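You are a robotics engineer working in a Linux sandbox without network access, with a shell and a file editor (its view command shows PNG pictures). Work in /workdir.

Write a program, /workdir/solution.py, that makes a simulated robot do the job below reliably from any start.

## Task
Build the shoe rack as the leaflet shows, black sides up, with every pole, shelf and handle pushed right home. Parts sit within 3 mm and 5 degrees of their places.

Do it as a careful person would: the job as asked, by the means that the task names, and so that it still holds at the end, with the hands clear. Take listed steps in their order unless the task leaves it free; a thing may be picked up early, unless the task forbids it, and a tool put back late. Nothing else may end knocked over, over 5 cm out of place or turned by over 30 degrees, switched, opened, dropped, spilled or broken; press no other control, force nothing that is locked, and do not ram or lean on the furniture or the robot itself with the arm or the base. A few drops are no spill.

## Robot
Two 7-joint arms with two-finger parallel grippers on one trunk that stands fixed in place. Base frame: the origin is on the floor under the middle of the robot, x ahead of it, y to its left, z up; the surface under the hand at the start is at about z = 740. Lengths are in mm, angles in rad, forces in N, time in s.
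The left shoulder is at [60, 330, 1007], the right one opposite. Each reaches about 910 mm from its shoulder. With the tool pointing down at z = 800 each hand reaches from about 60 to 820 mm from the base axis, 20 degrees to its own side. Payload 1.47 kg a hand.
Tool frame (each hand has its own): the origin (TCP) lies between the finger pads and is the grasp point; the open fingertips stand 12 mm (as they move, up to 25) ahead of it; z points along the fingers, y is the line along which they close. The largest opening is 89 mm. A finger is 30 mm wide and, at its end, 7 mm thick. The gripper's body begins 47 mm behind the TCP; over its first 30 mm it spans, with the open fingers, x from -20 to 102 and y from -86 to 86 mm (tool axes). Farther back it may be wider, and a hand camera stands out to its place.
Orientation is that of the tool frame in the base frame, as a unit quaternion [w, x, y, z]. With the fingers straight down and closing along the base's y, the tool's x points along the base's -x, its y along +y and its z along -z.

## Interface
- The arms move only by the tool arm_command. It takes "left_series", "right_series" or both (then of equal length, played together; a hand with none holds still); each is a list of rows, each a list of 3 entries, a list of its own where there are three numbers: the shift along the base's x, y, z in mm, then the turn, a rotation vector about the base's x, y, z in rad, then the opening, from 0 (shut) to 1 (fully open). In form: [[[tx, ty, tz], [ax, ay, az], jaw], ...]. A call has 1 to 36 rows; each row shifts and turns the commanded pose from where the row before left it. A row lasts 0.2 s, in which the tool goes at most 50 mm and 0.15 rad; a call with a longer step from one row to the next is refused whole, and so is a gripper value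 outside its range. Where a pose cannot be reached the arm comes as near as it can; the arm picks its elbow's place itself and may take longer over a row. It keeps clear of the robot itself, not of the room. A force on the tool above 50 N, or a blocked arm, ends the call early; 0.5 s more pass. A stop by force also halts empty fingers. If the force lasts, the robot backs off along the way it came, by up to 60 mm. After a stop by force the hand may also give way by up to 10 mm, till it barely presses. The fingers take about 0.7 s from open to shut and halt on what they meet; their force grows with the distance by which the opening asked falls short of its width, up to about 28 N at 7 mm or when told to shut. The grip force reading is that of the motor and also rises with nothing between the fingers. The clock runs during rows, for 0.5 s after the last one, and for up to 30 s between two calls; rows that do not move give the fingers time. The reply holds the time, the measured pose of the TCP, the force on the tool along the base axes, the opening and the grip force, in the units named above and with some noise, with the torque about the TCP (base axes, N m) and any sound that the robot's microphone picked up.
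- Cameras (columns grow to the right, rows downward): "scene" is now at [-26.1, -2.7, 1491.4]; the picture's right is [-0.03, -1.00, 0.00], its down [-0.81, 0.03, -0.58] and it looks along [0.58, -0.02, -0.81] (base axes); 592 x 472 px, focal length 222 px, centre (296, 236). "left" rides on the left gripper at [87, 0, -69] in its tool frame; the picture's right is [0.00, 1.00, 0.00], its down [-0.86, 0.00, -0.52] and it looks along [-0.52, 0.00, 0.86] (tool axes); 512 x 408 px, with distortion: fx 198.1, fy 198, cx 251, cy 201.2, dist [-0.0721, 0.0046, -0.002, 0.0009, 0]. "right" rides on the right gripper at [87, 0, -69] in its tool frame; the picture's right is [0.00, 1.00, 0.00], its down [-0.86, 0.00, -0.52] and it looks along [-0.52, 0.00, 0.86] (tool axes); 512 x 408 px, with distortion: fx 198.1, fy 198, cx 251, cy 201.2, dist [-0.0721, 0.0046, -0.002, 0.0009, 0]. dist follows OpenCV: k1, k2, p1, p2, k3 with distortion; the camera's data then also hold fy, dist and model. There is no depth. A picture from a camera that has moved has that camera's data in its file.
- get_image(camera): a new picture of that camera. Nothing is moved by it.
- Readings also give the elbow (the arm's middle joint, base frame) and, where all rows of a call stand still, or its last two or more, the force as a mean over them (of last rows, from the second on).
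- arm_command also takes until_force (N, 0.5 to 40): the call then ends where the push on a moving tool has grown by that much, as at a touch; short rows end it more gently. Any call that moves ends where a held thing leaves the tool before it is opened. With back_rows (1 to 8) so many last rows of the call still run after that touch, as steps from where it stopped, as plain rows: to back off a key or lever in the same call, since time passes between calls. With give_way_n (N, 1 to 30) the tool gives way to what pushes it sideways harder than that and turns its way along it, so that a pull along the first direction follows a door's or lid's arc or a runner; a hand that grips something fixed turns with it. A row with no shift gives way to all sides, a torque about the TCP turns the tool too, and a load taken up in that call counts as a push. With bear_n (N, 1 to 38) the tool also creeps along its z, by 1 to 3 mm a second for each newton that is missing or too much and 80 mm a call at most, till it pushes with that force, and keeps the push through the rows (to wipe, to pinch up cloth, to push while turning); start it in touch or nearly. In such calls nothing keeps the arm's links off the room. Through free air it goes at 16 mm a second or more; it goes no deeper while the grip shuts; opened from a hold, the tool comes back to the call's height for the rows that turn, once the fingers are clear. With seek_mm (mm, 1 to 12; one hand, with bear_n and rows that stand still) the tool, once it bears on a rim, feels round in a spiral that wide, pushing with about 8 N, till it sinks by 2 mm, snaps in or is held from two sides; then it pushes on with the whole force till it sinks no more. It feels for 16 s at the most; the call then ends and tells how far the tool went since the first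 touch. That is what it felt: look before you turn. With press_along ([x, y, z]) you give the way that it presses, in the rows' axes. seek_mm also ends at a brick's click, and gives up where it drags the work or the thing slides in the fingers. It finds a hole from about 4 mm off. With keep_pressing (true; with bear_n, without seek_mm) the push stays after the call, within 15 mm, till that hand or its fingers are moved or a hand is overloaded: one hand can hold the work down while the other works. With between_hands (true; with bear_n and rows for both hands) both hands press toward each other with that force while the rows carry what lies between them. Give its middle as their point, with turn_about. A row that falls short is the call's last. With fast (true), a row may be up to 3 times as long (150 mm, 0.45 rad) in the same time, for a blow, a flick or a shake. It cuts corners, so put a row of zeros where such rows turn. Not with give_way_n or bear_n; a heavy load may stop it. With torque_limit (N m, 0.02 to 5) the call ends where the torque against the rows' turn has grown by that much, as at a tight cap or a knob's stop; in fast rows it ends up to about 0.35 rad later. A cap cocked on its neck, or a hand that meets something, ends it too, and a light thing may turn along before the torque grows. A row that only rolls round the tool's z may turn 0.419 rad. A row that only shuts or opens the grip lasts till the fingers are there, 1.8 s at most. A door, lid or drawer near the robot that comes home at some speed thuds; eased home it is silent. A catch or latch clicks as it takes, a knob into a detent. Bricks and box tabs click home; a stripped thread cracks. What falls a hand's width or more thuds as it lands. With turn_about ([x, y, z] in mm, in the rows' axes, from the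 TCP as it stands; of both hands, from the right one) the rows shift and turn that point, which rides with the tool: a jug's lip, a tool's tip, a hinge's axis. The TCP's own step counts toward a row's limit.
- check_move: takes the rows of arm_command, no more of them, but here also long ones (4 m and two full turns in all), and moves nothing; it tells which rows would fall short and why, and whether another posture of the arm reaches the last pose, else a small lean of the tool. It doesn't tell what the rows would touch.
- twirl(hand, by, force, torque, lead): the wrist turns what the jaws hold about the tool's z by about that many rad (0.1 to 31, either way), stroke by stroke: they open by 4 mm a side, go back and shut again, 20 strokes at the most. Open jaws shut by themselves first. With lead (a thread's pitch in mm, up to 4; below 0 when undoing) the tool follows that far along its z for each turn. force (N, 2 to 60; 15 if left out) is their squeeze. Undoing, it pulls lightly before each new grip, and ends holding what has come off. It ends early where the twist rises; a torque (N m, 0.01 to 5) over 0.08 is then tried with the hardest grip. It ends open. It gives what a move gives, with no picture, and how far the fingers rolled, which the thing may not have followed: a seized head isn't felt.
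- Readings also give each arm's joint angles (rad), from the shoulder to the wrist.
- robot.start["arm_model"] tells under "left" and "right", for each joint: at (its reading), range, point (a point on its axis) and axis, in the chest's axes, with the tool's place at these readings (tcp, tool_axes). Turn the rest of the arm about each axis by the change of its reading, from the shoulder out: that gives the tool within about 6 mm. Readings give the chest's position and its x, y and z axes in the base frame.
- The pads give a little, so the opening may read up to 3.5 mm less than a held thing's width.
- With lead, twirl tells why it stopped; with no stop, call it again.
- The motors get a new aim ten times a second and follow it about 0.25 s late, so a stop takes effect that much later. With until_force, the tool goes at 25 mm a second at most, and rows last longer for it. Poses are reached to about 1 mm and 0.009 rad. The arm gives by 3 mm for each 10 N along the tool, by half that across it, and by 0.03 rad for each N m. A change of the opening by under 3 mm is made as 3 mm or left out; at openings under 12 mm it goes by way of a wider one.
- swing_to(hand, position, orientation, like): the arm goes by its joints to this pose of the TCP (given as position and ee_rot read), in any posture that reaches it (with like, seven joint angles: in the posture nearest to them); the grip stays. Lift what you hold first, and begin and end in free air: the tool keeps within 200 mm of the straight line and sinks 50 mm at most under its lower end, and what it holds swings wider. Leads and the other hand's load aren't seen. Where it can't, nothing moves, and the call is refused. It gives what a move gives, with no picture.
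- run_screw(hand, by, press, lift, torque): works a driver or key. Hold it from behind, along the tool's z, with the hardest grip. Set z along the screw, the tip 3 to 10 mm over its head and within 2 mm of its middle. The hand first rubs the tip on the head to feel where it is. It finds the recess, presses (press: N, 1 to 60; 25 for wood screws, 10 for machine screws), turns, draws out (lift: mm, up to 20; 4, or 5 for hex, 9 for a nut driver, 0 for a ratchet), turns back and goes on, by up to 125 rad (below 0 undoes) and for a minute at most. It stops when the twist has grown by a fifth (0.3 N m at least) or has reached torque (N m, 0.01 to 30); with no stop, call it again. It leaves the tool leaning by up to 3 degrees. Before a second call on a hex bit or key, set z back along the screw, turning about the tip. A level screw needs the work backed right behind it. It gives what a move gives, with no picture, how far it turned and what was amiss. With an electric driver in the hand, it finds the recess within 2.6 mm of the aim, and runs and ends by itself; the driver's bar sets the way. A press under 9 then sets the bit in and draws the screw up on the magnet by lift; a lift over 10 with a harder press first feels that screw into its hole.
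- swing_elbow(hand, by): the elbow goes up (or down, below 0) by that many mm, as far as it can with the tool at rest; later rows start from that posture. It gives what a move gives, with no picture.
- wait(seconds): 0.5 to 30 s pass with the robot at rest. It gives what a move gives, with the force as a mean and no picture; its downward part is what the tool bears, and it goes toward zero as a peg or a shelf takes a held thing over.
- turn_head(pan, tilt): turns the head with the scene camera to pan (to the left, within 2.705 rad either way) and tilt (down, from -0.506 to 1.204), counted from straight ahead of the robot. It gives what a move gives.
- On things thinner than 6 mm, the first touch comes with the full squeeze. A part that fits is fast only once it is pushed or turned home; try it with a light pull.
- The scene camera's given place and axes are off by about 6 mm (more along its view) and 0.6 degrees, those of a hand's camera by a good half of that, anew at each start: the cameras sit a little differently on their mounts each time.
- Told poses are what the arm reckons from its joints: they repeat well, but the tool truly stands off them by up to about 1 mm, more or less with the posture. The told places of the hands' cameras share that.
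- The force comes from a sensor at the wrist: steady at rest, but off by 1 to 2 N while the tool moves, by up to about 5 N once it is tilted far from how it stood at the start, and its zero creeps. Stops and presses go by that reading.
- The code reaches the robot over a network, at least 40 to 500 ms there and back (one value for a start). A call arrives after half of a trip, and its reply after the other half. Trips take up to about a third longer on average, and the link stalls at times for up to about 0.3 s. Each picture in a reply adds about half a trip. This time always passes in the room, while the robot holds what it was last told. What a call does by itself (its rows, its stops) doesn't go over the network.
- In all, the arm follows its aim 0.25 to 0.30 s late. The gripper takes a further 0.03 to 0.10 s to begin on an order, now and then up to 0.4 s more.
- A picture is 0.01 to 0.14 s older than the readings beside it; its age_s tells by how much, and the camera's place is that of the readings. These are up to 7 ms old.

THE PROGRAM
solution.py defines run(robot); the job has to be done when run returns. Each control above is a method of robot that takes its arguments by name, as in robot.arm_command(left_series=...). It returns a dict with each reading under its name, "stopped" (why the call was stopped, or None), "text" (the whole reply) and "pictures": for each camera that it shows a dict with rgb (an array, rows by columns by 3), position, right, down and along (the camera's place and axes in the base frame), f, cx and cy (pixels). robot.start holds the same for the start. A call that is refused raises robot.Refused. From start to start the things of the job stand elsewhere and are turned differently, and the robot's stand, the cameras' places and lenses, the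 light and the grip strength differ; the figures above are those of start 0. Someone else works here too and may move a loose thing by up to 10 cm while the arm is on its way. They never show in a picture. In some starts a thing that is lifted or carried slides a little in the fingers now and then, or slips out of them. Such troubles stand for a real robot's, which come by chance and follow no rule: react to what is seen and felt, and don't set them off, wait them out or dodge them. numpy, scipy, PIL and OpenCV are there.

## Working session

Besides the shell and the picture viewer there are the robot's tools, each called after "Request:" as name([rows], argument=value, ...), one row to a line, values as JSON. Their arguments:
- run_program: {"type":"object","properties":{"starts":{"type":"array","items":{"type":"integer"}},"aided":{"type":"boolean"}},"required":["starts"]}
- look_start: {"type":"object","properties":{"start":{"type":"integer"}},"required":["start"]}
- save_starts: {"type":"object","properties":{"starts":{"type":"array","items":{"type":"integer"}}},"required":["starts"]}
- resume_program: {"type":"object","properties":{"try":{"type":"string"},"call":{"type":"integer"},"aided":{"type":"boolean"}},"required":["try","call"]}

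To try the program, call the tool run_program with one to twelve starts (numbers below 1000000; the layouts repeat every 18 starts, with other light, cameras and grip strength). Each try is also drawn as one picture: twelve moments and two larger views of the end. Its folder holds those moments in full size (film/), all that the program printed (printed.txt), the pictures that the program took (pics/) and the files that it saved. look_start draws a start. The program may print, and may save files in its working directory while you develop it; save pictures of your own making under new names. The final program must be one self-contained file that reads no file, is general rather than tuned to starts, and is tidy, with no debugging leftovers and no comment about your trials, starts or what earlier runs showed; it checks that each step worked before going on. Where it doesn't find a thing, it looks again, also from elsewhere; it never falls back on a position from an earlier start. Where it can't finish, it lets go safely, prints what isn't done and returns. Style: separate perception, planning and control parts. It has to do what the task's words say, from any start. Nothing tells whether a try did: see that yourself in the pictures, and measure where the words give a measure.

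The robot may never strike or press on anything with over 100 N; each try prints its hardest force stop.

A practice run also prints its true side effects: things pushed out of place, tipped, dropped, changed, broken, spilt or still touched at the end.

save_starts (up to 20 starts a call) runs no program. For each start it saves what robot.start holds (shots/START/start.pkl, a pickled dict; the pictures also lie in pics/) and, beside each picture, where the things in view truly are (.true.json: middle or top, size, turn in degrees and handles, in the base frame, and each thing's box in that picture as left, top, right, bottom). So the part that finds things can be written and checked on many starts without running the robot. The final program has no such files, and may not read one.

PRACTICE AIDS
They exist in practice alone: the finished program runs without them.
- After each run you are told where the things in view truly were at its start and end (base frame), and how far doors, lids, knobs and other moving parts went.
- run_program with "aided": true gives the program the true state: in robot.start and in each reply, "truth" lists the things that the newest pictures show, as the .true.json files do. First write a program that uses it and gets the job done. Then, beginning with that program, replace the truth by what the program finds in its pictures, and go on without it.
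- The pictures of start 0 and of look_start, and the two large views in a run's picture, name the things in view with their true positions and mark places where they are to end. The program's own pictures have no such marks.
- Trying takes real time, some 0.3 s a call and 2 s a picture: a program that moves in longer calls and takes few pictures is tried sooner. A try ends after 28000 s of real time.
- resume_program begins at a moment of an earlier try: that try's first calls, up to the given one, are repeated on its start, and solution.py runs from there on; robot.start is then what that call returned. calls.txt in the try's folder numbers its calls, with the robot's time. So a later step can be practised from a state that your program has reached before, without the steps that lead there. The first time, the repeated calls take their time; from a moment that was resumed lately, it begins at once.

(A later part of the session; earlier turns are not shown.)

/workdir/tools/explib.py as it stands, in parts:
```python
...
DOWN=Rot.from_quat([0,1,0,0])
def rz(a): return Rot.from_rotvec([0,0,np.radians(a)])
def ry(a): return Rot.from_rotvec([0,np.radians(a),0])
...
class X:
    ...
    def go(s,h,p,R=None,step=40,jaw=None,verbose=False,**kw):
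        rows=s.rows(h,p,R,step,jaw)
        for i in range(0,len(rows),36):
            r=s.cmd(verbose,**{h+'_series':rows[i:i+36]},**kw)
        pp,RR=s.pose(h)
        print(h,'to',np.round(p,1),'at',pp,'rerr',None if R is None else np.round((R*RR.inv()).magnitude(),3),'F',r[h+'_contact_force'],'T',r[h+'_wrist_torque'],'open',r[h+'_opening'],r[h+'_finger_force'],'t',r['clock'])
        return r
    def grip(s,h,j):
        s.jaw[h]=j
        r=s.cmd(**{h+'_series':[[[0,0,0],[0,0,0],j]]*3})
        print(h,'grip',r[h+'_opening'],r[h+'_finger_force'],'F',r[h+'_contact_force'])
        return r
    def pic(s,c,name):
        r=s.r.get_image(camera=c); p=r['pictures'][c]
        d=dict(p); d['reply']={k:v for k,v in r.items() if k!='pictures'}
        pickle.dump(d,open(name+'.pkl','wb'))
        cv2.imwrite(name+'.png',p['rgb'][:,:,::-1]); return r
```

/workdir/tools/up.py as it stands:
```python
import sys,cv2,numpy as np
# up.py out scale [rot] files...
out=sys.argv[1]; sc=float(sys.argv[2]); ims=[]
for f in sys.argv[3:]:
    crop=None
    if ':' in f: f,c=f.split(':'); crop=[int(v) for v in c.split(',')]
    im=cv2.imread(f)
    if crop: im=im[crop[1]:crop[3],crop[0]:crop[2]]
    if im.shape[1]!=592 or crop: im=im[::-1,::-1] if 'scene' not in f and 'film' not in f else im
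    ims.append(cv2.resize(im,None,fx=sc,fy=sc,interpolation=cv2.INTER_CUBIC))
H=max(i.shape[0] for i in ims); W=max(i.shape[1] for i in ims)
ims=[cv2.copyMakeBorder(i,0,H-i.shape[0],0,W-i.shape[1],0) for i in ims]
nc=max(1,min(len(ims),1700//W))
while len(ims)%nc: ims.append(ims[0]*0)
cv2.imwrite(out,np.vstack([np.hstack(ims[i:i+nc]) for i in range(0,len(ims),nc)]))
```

View /workdir/tmp/a.png

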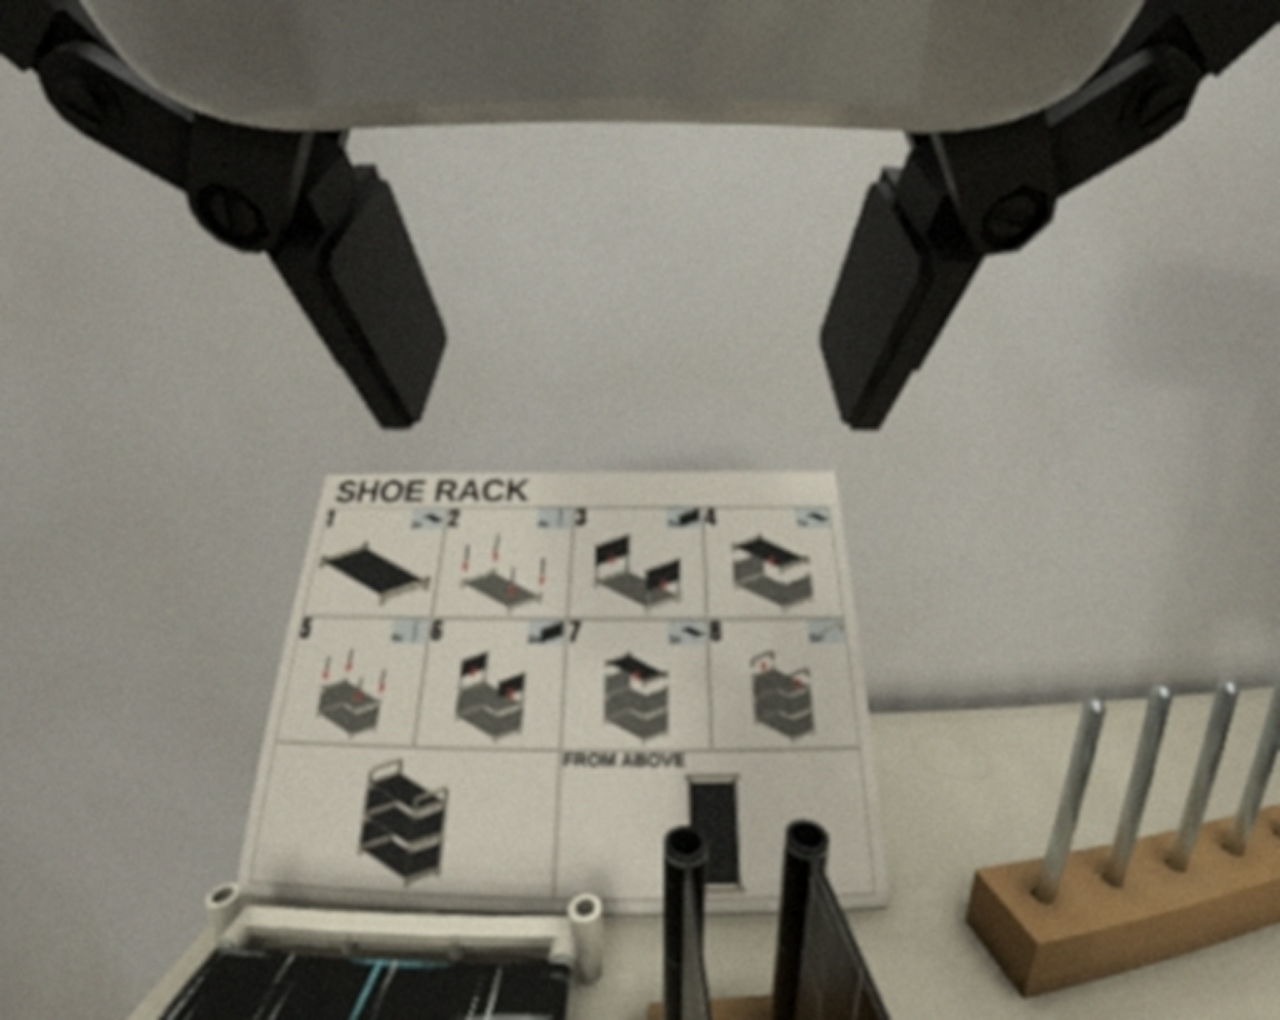

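View /workdir/tmp/b.png

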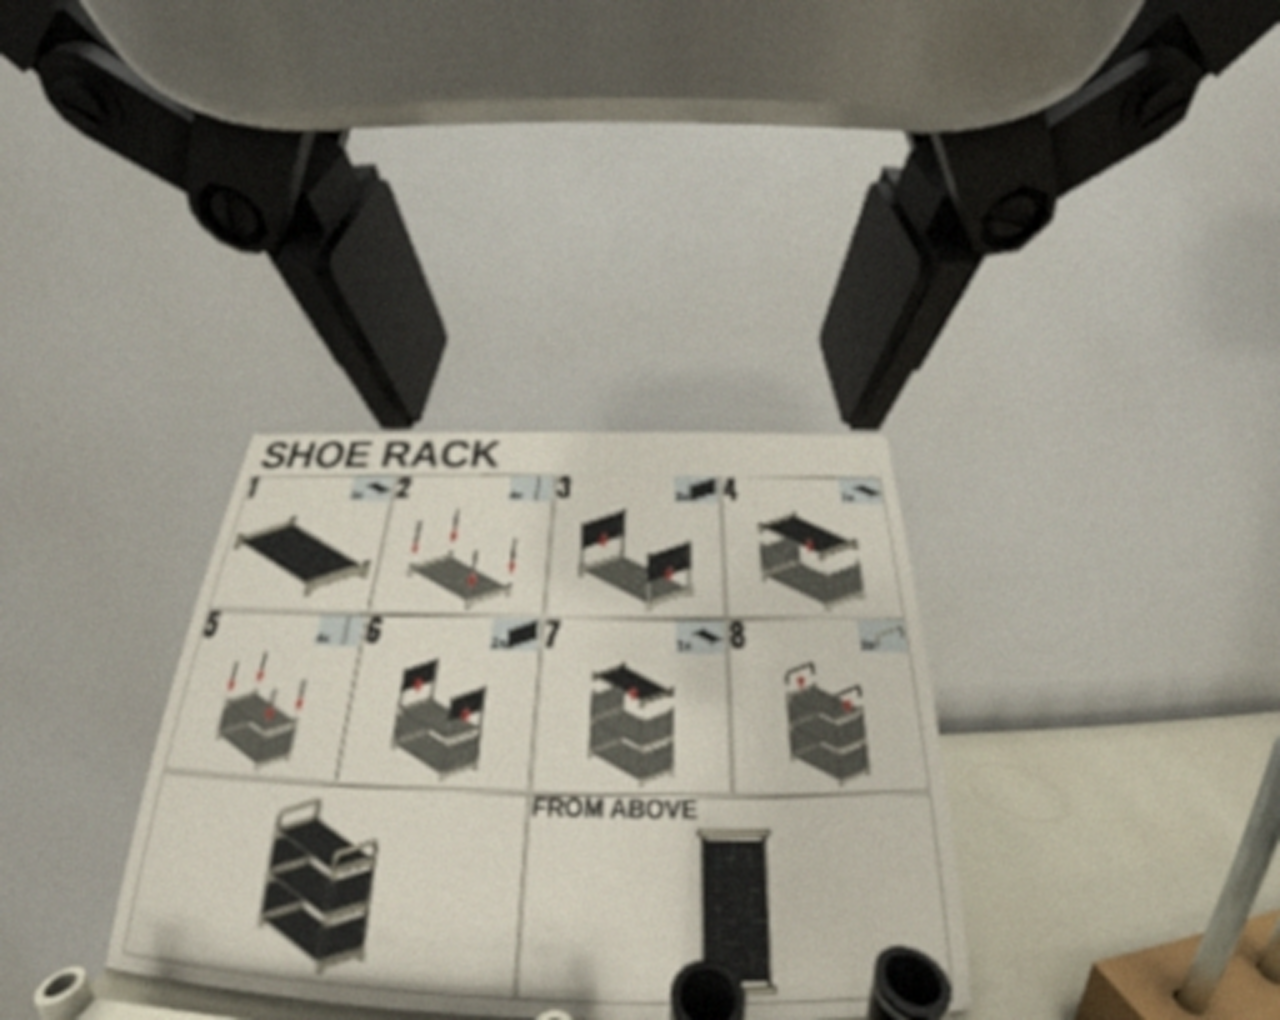

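```bash
cd /workdir; R=runs/003_start0; python3 tools/up.py tmp/a.png 1.6 $R/sh0.png $R/sh1.png $R/h0.png $R/p0.png; python3 tools/up.py tmp/b.png 3 $R/scene0.png:80,120,500,330
```

```text
(no output)
```

View /workdir/tmp/a.png

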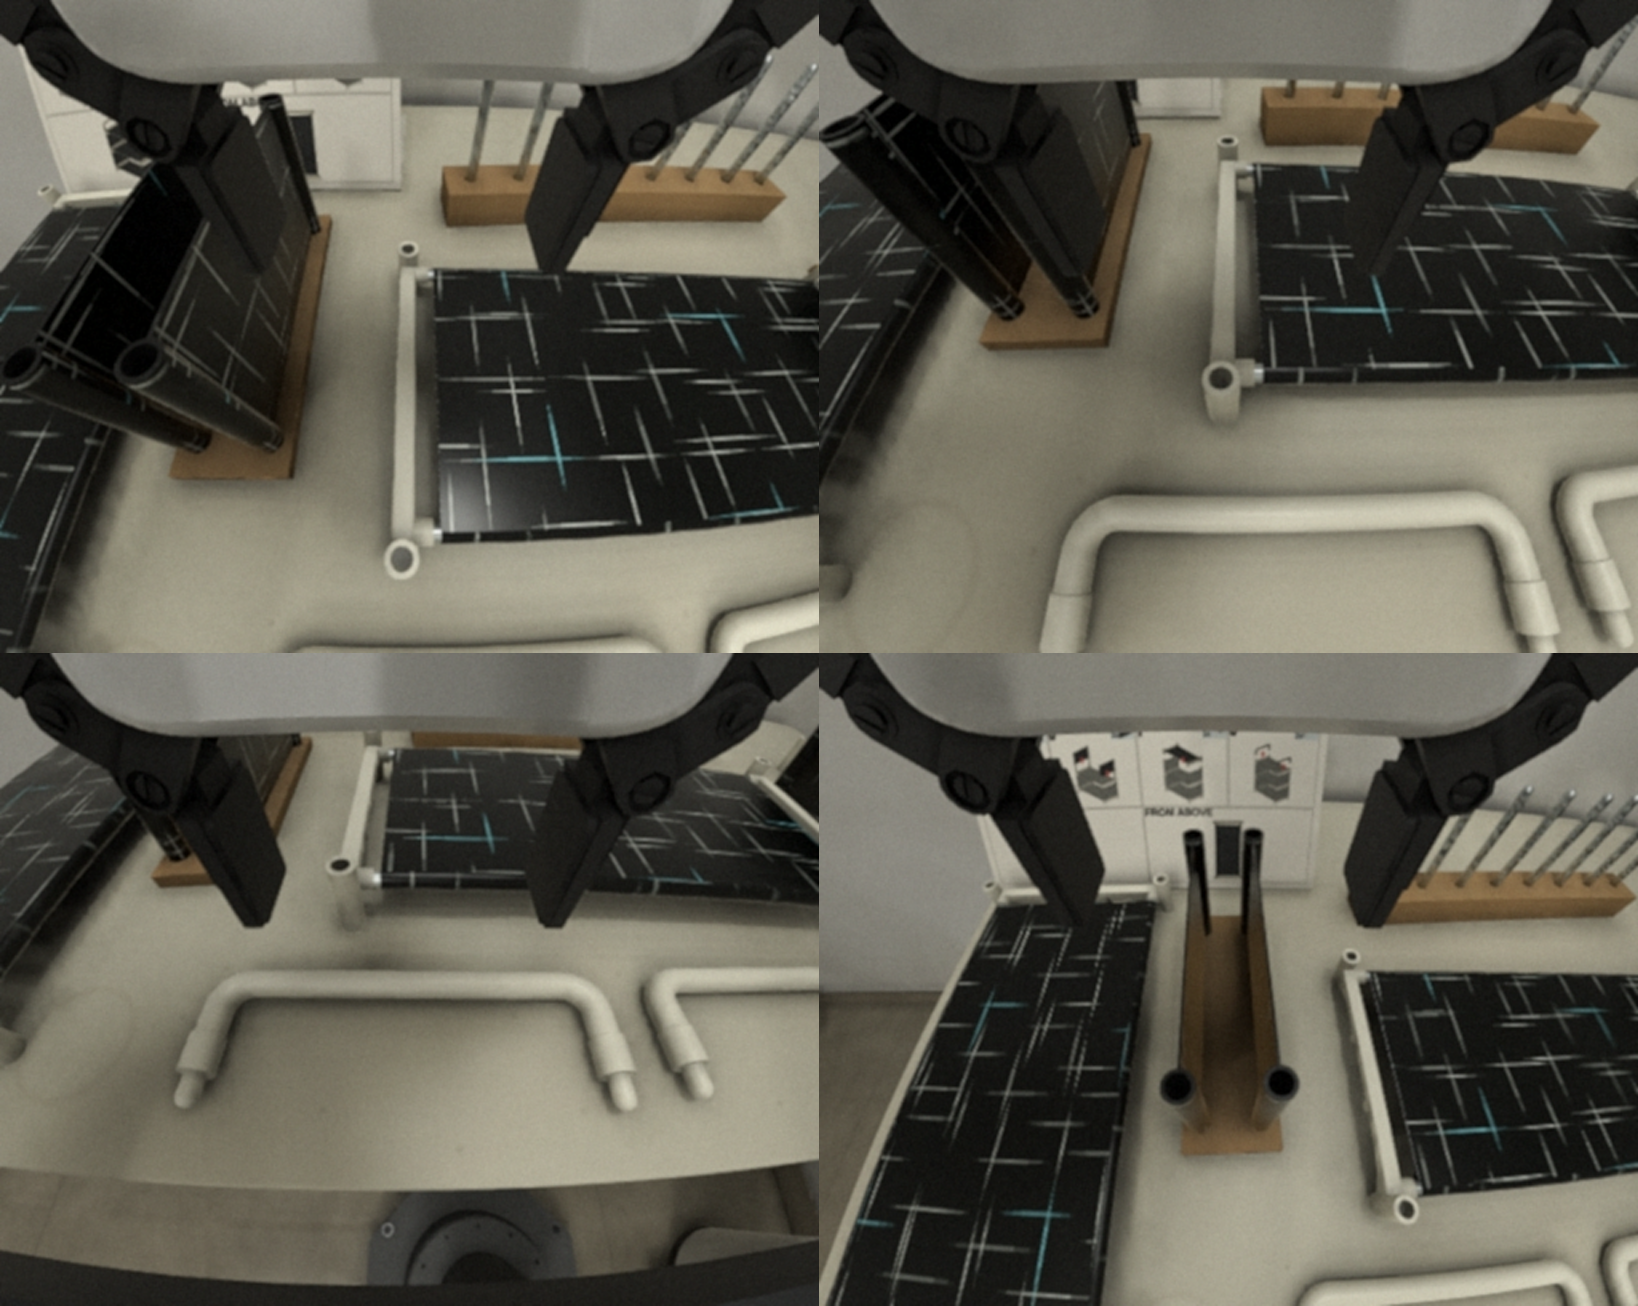

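View /workdir/runs/003_start0/film.png

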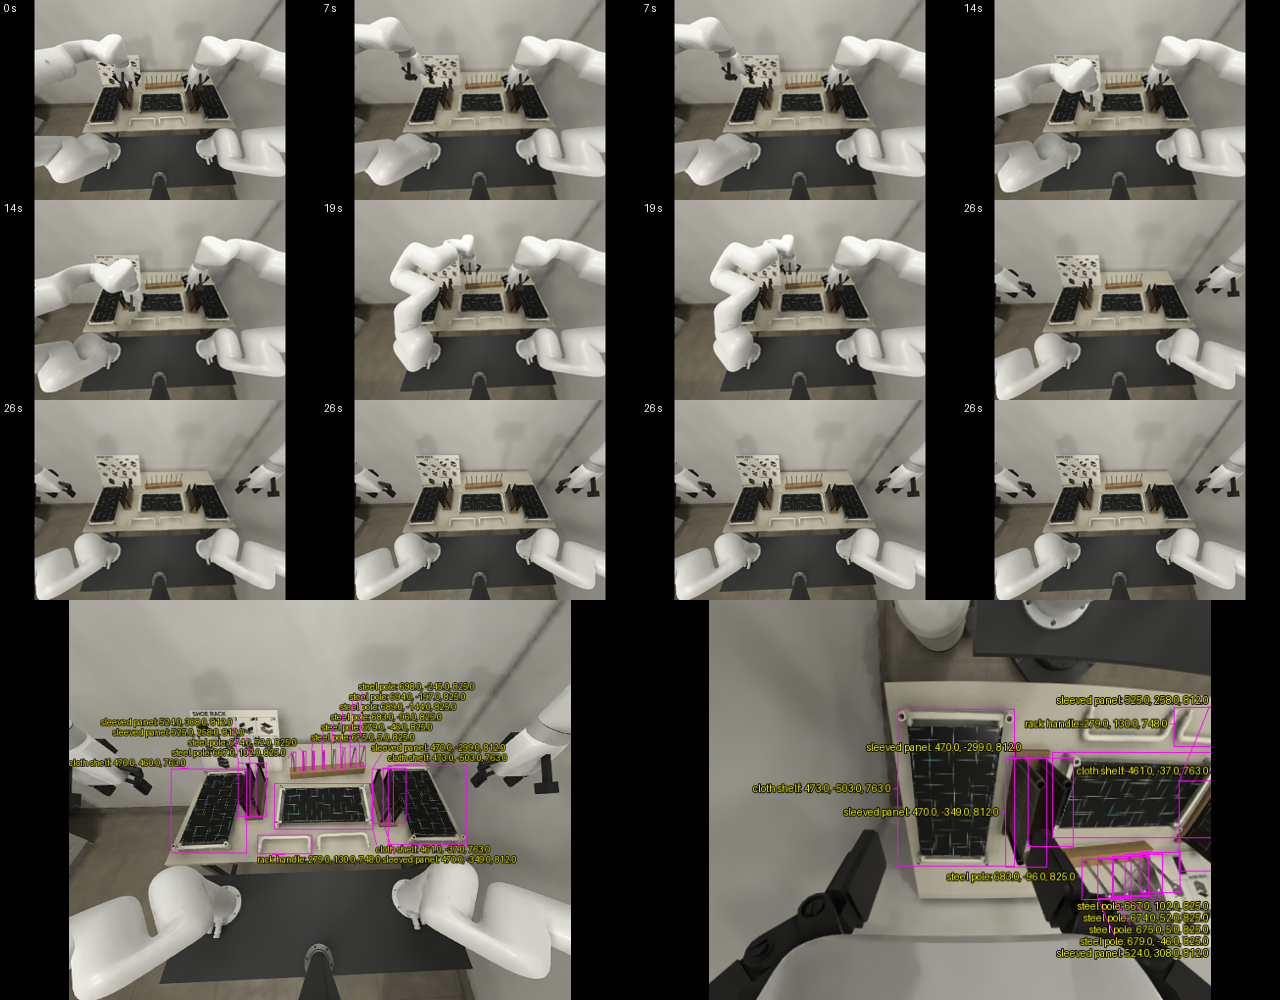

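```bash
cd /workdir; cat > tools/cam.py <<'E'
import numpy as np, cv2, pickle, json
class Cam:
    def __init__(s,p):
        s.rgb=p['rgb']; s.pos=np.array(p['position'],float)
        R=np.array([p['right'],p['down'],p['along']],float).T
        u,_,v=np.linalg.svd(R); s.R=u@v
        s.fx=p['f']; s.fy=p.get('fy',p['f']); s.cx=p['cx']; s.cy=p['cy']; s.dist=np.array(p.get('dist',[0]*5),float)
    def proj(s,P):
        q=(np.asarray(P,float)-s.pos)@s.R
        x=q[...,0]/q[...,2]; y=q[...,1]/q[...,2]; r2=x*x+y*y
        k1,k2,p1,p2,k3=s.dist; g=1+r2*(k1+r2*(k2+r2*k3))
        xd=x*g+2*p1*x*y+p2*(r2+2*x*x); yd=y*g+p1*(r2+2*y*y)+2*p2*x*y
        uv=np.stack([xd*s.fx+s.cx,yd*s.fy+s.cy],-1)
        uv[(q[...,2]<1)|(r2>5)]=-1e4
        return uv
    def ray(s,uv):
        uv=np.asarray(uv,float); xd=(uv[...,0]-s.cx)/s.fx; yd=(uv[...,1]-s.cy)/s.fy
        x,y=xd.copy(),yd.copy(); k1,k2,p1,p2,k3=s.dist
        for _ in range(20):
            r2=x*x+y*y; g=1+r2*(k1+r2*(k2+r2*k3))
            x,y=(xd-2*p1*x*y-p2*(r2+2*x*x))/g,(yd-p1*(r2+2*y*y)-2*p2*x*y)/g
        d=np.stack([x,y,np.ones_like(x)],-1)@s.R.T
        return d/np.linalg.norm(d,axis=-1,keepdims=True)
    def plane(s,o,a,b,ra,rb,res):
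        A,B=np.meshgrid(np.arange(*ra,res),np.arange(*rb,res))
        P=np.array(o,float)+A[...,None]*np.array(a,float)+B[...,None]*np.array(b,float)
        uv=s.proj(P).astype(np.float32)
        return cv2.remap(s.rgb,uv[...,0],uv[...,1],cv2.INTER_CUBIC)
def load(f):
    if f.endswith('.pkl'): return Cam(pickle.load(open(f,'rb')))
    p=json.load(open(f[:-4]+'.json')); p['rgb']=cv2.imread(f)[:,:,::-1].copy(); return Cam(p)
def grid(im,ra,rb,res,step=10):
    im=im[:,:,::-1].copy()
    for a in range(int(np.ceil(ra[0]/step))*step,int(ra[1]),step):
        u=int(round((a-ra[0])/res)); cv2.line(im,(u,0),(u,10),(0,0,255)); cv2.putText(im,str(a),(u-8,22),0,0.35,(0,255,255))
        for b in range(int(np.ceil(rb[0]/step))*step,int(rb[1]),step):
            v=int(round((b-rb[0])/res)); cv2.circle(im,(u,v),1,(0,0,255),-1)
    for b in range(int(np.ceil(rb[0]/step))*step,int(rb[1]),step):
        v=int(round((b-rb[0])/res)); cv2.putText(im,str(b),(2,v+4),0,0.35,(0,255,255))
    return im
E
cat tools/explib.py > solution.py; cat >> solution.py <<'E'
def run(robot):
    x=X(robot)
    x.go('left',[430,330,1100],DOWN)
    x.go('left',[220,460,1000],DOWN)
    x.go('left',[200,460,830],DOWN); x.pic('left','e0')
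    x.go('left',[200,360,830],DOWN); x.pic('left','e1')
    x.go('left',[330,460,830],DOWN); x.pic('left','e2')
    x.go('left',[330,460,930],DOWN)
    x.go('left',[266,456,930],rz(90)*DOWN); x.pic('left','e3')
    x.go('left',[266,456,830],rz(90)*DOWN); x.pic('left','e4')
    x.go('left',[266,540,820],rz(90)*DOWN); x.pic('left','e5')
    x.go('left',[266,456,1000],rz(90)*DOWN)
    x.go('left',[400,100,1000],DOWN)
    x.go('left',[400,100,830],DOWN); x.pic('left','e6')
    x.go('left',[400,100,1000],DOWN)
    x.go('left',[660,100,950],DOWN); x.pic('left','e7')
    x.go('left',[660,100,950],ry(-30)*DOWN); x.pic('left','e8')
    x.go('left',[660,100,950],rz(90)*DOWN); x.pic('left','e9')
    x.go('left',[660,100,950],rz(180)*DOWN); x.pic('left','e10')
E
```

```text
(no output)
```

Request:
run_program(starts=[0])

```text
start 0: the program ran to its end; ended at 35 s after 28 calls; force stops 0; side effects: none; picture: runs/004_start0/film.png
truly, at the start (base frame, mm): cloth shelf middle [461.0, -37.0, 763.0], turned -90.0 degrees; cloth shelf middle [470.0, 460.0, 763.0], turned 1.0 degrees; cloth shelf middle [473.0, -503.0, 763.0], turned -1.0 degrees; steel pole middle [667.0, 102.0, 825.0], turned -86.0 degrees; steel pole middle [674.0, 52.0, 825.0], turned -86.0 degrees; steel pole middle [675.0, 5.0, 825.0], turned -86.0 degrees; steel pole middle [679.0, -46.0, 825.0], turned -86.0 degrees; sleeved panel middle [525.0, 258.0, 812.0], turned -88.0 degrees; sleeved panel middle [470.0, -299.0, 812.0], turned -90.0 degrees; steel pole middle [683.0, -96.0, 825.0], turned -86.0 degrees; steel pole middle [689.0, -144.0, 825.0], turned -86.0 degrees; steel pole middle [694.0, -197.0, 825.0], turned -86.0 degrees; steel pole middle [698.0, -245.0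, 825.0], turned -86.0 degrees; sleeved panel middle [524.0, 308.0, 812.0], turned -88.0 degrees; sleeved panel middle [470.0, -349.0, 812.0], turned -90.0 degrees; rack handle middle [279.0, 130.0, 748.0], turned -1.0 degrees
truly, at the end (base frame, mm): cloth shelf middle [461.0, -37.0, 763.0], turned -90.0 degrees; cloth shelf middle [470.0, 460.0, 763.0], turned 1.0 degrees; cloth shelf middle [473.0, -503.0, 763.0], turned -1.0 degrees; steel pole middle [667.0, 102.0, 825.0], turned -86.0 degrees; steel pole middle [674.0, 52.0, 825.0], turned -86.0 degrees; steel pole middle [675.0, 5.0, 825.0], turned -86.0 degrees; steel pole middle [679.0, -46.0, 825.0], turned -86.0 degrees; sleeved panel middle [525.0, 258.0, 812.0], turned -88.0 degrees; sleeved panel middle [470.0, -299.0, 812.0], turned -90.0 degrees; steel pole middle [683.0, -96.0, 825.0], turned -86.0 degrees; steel pole middle [689.0, -144.0, 825.0], turned -86.0 degrees; steel pole middle [694.0, -197.0, 825.0], turned -86.0 degrees; steel pole middle [698.0, -245.0, 825.0], turned -86.0 degrees; sleeved panel middle [524.0, 308.0, 812.0], turned -88.0 degrees; sleeved panel middle [470.0, -349.0, 812.0], turned -90.0 degrees; rack handle middle [279.0, 130.0, 748.0], turned -1.0 degrees
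left to [ 430  330 1100] at [ 430.   330.2 1099.9] rerr 0.003 F [0.1, 0.3, -0.3] T [-0.05, 0.0, -0.01] open 88.9 0.0 t 1.4
left to [ 220  460 1000] at [219.8 459.8 999.8] rerr 0.003 F [0.0, 0.0, 0.3] T [-0.01, -0.01, 0.0] open 88.9 0.1 t 3.6
left to [200 460 830] at [199.9 459.3 830. ] rerr 0.01 F [-0.5, -0.1, 0.5] T [0.02, -0.07, 0.0] open 88.9 0.1 t 5.2
left to [200 360 830] at [200.  395.  829.6] rerr 0.005 F [-0.2, 0.1, 0.5] T [-0.01, -0.03, 0.0] open 88.9 0.0 t 6.5
left to [330 460 830] at [329.1 460.4 831. ] rerr 0.006 F [-0.3, 0.3, 0.3] T [-0.04, -0.04, 0.0] open 88.9 0.1 t 8.8
left to [330 460 930] at [329.5 459.6 929.5] rerr 0.007 F [-0.2, 0.6, 0.2] T [-0.08, -0.03, 0.0] open 88.9 0.1 t 10.2
left to [266 456 930] at [266.4 456.4 929.4] rerr 0.005 F [0.2, 0.0, 0.2] T [0.01, 0.04, 0.0] open 88.9 0.0 t 14.0
left to [266 456 830] at [266.4 455.6 830.6] rerr 0.006 F [-0.2, 0.3, 0.3] T [-0.03, -0.03, 0.0] open 88.9 0.0 t 15.3
left to [266 540 820] at [266.1 540.  819.2] rerr 0.003 F [0.1, 0.0, 0.4] T [0.01, 0.02, -0.01] open 88.9 0.1 t 16.7
left to [ 266  456 1000] at [ 266.5  455.7 1001.2] rerr 0.008 F [-0.1, 0.4, 0.3] T [-0.06, -0.01, 0.0] open 88.9 0.0 t 18.4
left to [ 400  100 1000] at [ 399.9  100.6 1000.1] rerr 0.006 F [0.1, 0.7, 0.0] T [-0.09, 0.04, 0.0] open 88.9 0.1 t 21.4
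left to [400 100 830] at [399.6 100.9 829.7] rerr 0.003 F [0.2, 0.4, 0.1] T [-0.05, 0.04, 0.0] open 88.9 0.0 t 23.2
left to [ 400  100 1000] at [400.1  99.8 999.8] rerr 0.006 F [-0.2, 0.1, 0.1] T [-0.03, -0.02, 0.0] open 88.9 0.1 t 24.9
left to [660 100 950] at [659.5  98.1 951.4] rerr 0.006 F [0.1, 0.1, 0.7] T [-0.04, 0.0, -0.01] open 88.9 0.0 t 27.0
left to [660 100 950] at [659.9 101.7 949.2] rerr 0.007 F [-0.4, 0.4, 0.1] T [-0.05, -0.04, -0.04] open 88.9 0.1 t 28.7
left to [660 100 950] at [659.9  99.6 950.2] rerr 0.005 F [-0.3, 0.4, 0.3] T [-0.07, -0.03, 0.0] open 88.9 0.0 t 31.8
left to [660 100 950] at [659.9 100.3 950.2] rerr 0.003 F [-0.3, 0.2, 0.3] T [-0.04, -0.04, -0.01] open 88.9 0.1 t 34.9
```

```bash
cd /workdir; R=runs/004_start0; python3 tools/up.py tmp/a.png 1.6 $R/e0.png $R/e1.png $R/e2.png $R/e4.png; python3 tools/up.py tmp/b.png 1.6 $R/e5.png $R/e7.png $R/e8.png $R/e10.png
```

```text
(no output)
```

View /workdir/tmp/a.png

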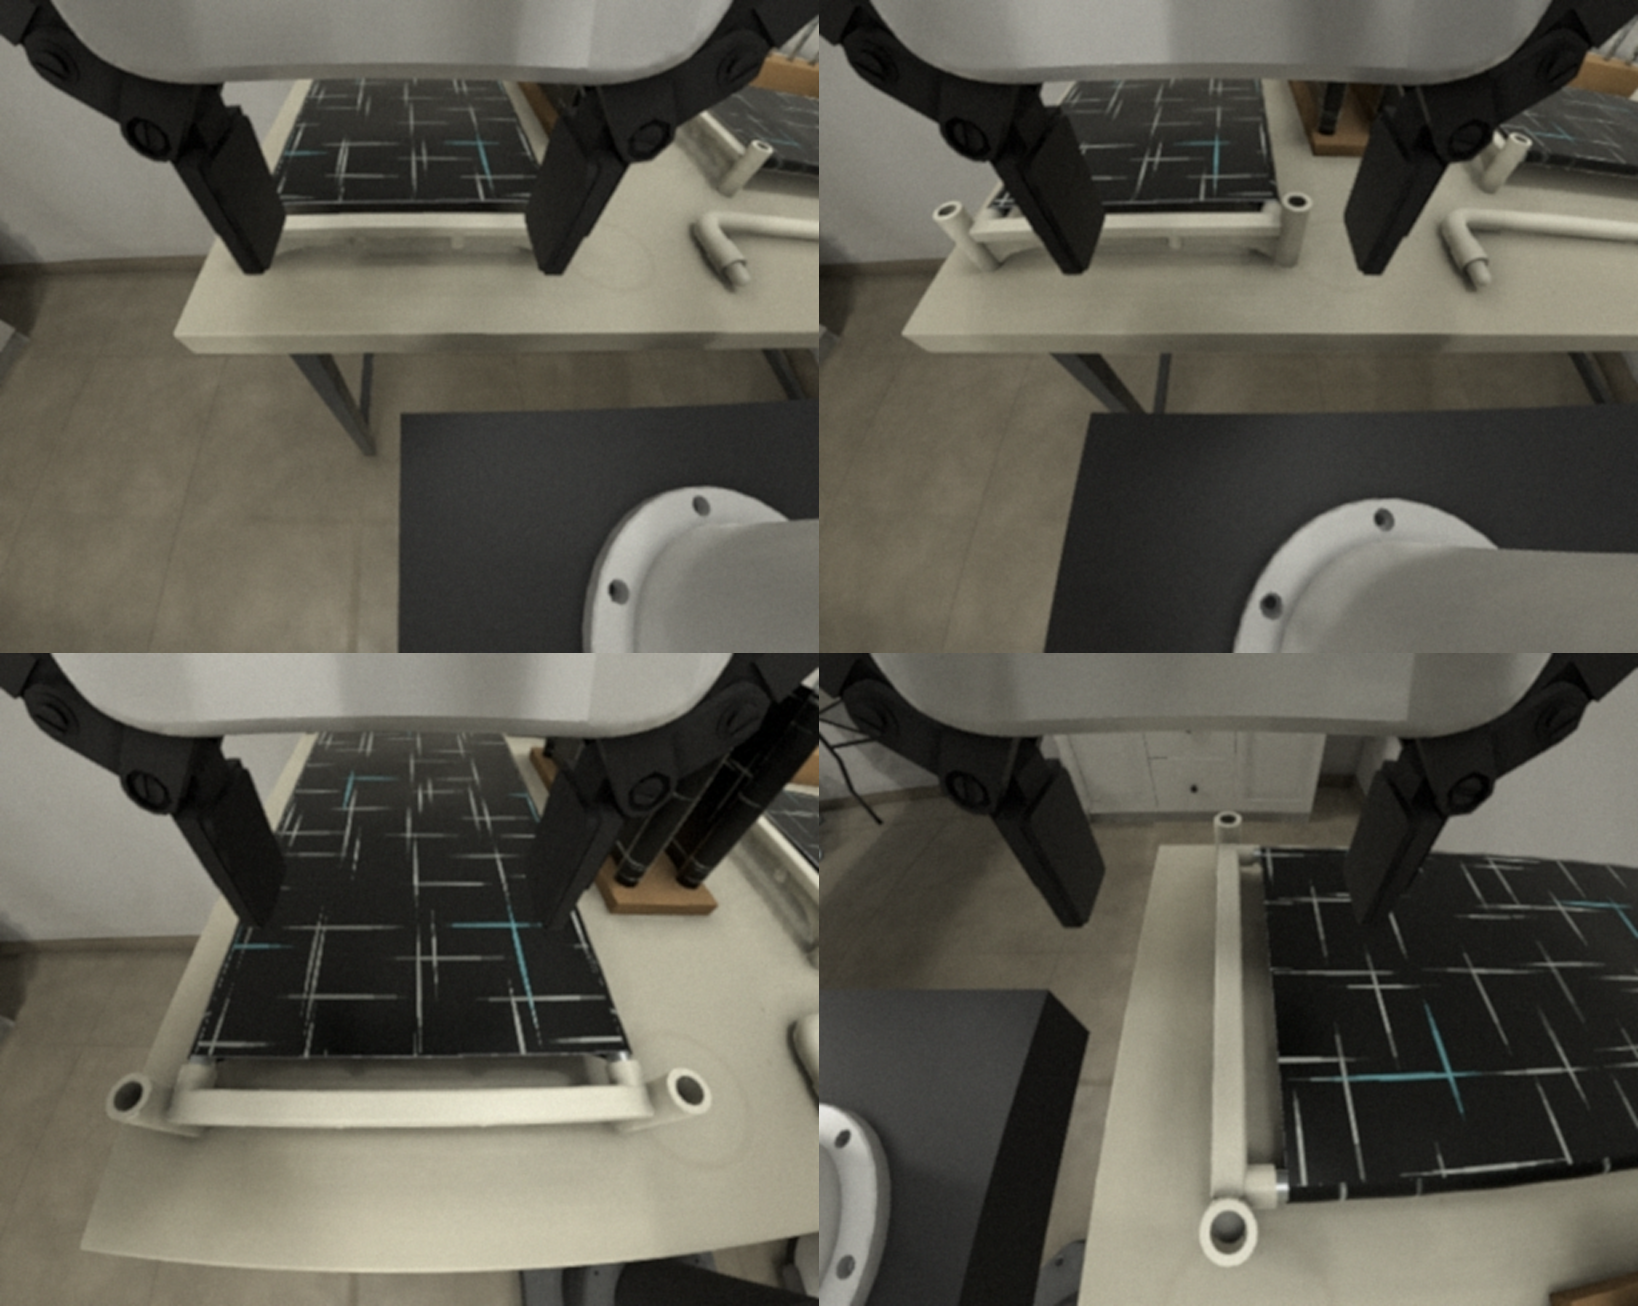

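View /workdir/tmp/b.png

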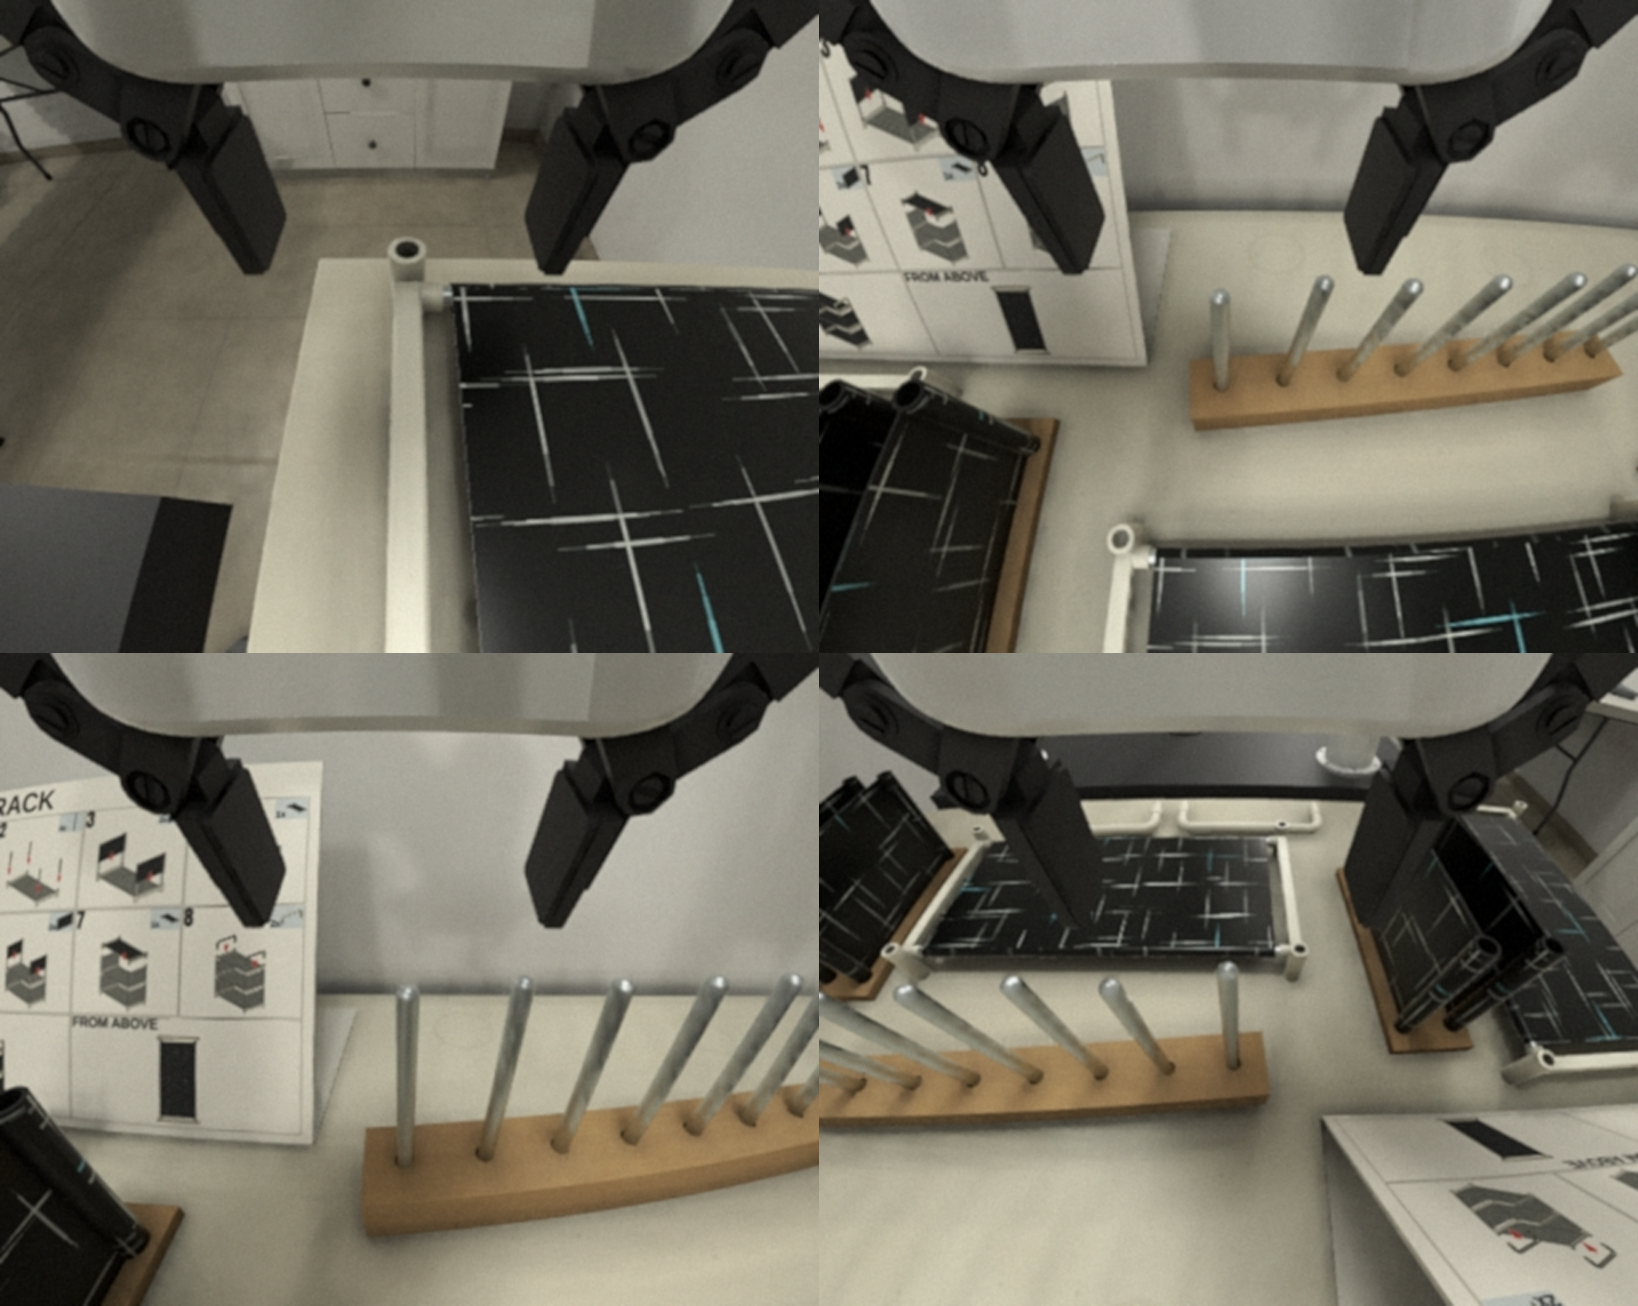

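```bash
cd /workdir; cat > tmp/t.py <<'E'
import sys; sys.path.insert(0,'tools')
from cam import *
R='runs/004_start0/'
ims=[]
for n,z in (('e4',786),('e4',775),('e2',775),('e4',768)):
    c=load(R+n+'.pkl'); ra=(245,315); rb=(335,440)
    ims.append(grid(c.plane([0,0,z],[1,0,0],[0,1,0],ra,rb,0.2),ra,rb,0.2))
top=np.hstack(ims)
c=load(R+'e1.pkl'); ra=(335,575); rb=(-795,-730)
a=grid(c.plane([269,0,0],[-0.017,1,0],[0,0,-1],ra,rb,0.1715),ra,rb,0.1715)
c=load(R+'e0.pkl')
b=grid(c.plane([269,0,0],[-0.017,1,0],[0,0,-1],ra,rb,0.1715),ra,rb,0.1715)
cv2.imwrite('tmp/a.png',np.vstack([top[:,:1399],a[:,:1399],b[:,:1399]]))
E
python3 tmp/t.py
```

```text
(no output)
```

View /workdir/tmp/a.png

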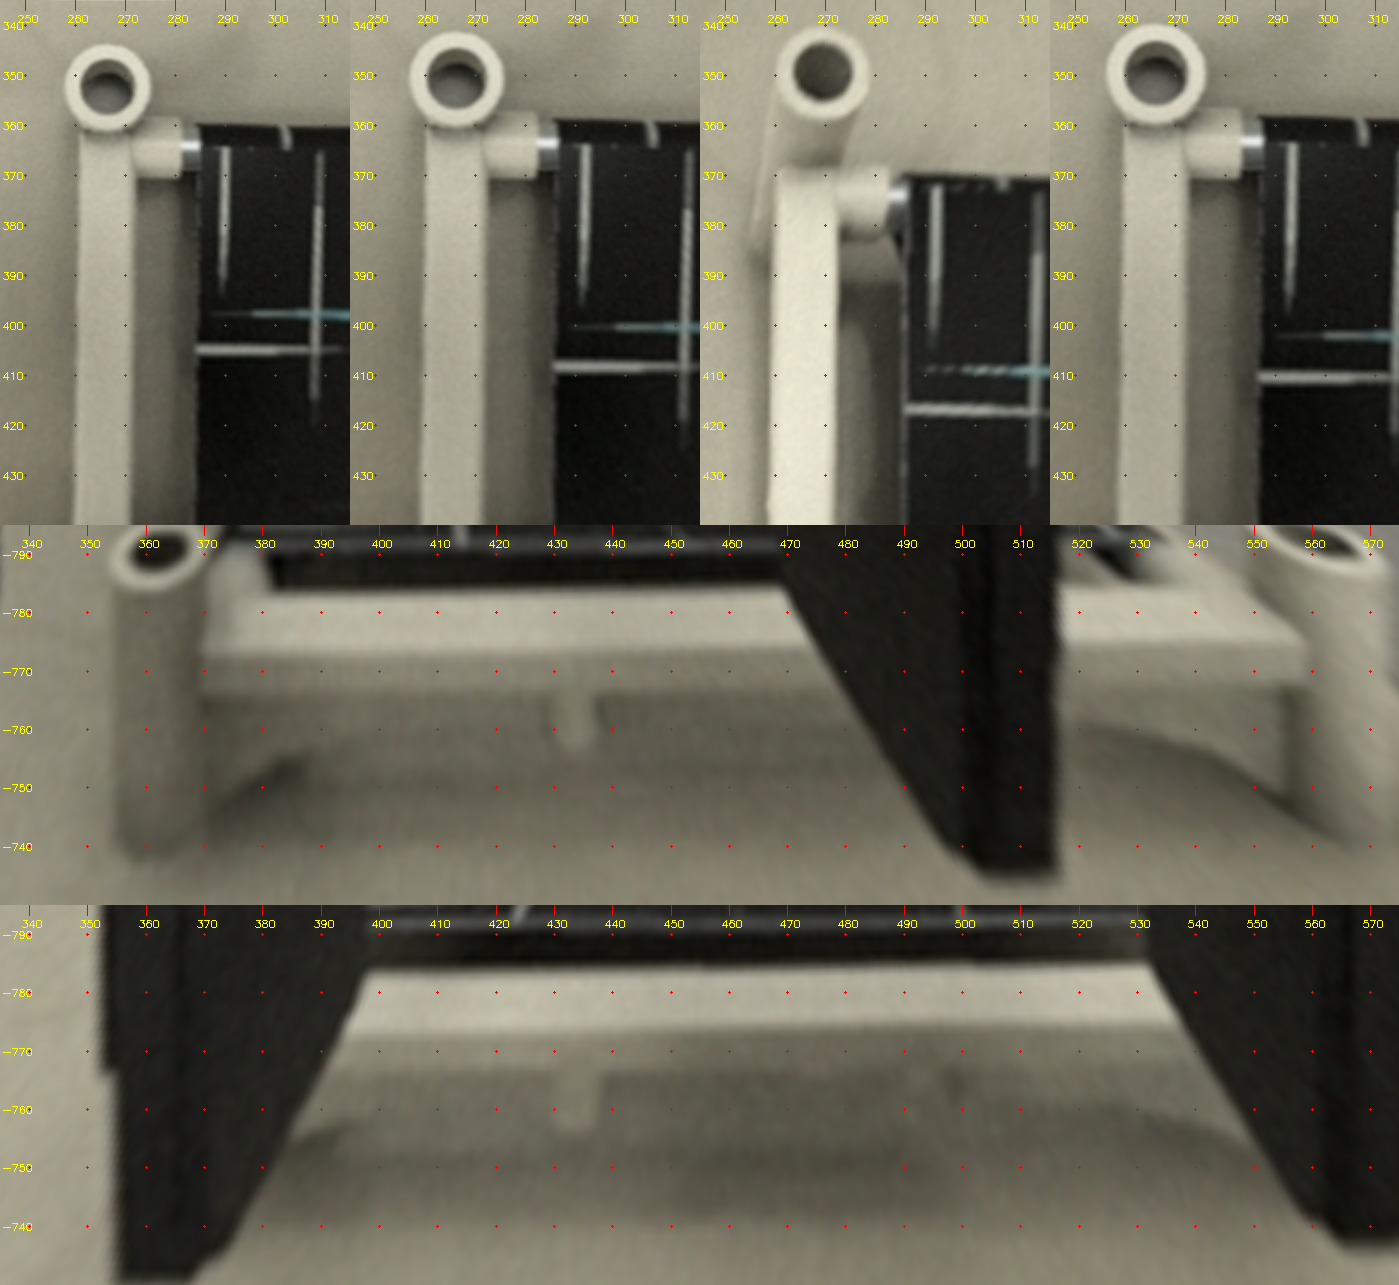

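```bash
cd /workdir; cat tools/explib.py > solution.py; cat >> solution.py <<'E'
def tr(x,names=('cloth shelf',)):
    r=x.r.get_image(camera='scene')
    for t in r['truth']:
        if t['name'] in names: print('   ',t['name'],t['centre'],t['yaw'],t['tilt'],t['foot_top_z'])
def run(robot):
    x=X(robot)
    x.go('right',[300,-500,1100],DOWN)
    x.go('left',[266.5,456.5,1000],rz(90)*DOWN,jaw=19/89)
    x.go('left',[266.5,456.5,830],rz(90)*DOWN); x.pic('left','g0')
    x.go('left',[266.5,456.5,775],rz(90)*DOWN,step=5,until_force=5,verbose=True); x.pic('left','g1')
    x.grip('left',0); x.pic('left','g2')
    for z in (785,800,830,900):
        x.go('left',[266.5,456.5,z],rz(90)*DOWN,step=10); x.pic('left','g%d'%z)
        r=robot.wait(seconds=1); print(r['left_contact_force'],r['left_wrist_torque'],r['left_opening'])
        tr(x)
    x.go('left',[266.5,456.5,776],rz(90)*DOWN,step=10,until_force=6)
    x.grip('left',19/89)
    x.go('left',[266.5,456.5,1000],rz(90)*DOWN)
    tr(x)
E
```

```text
(no output)
```

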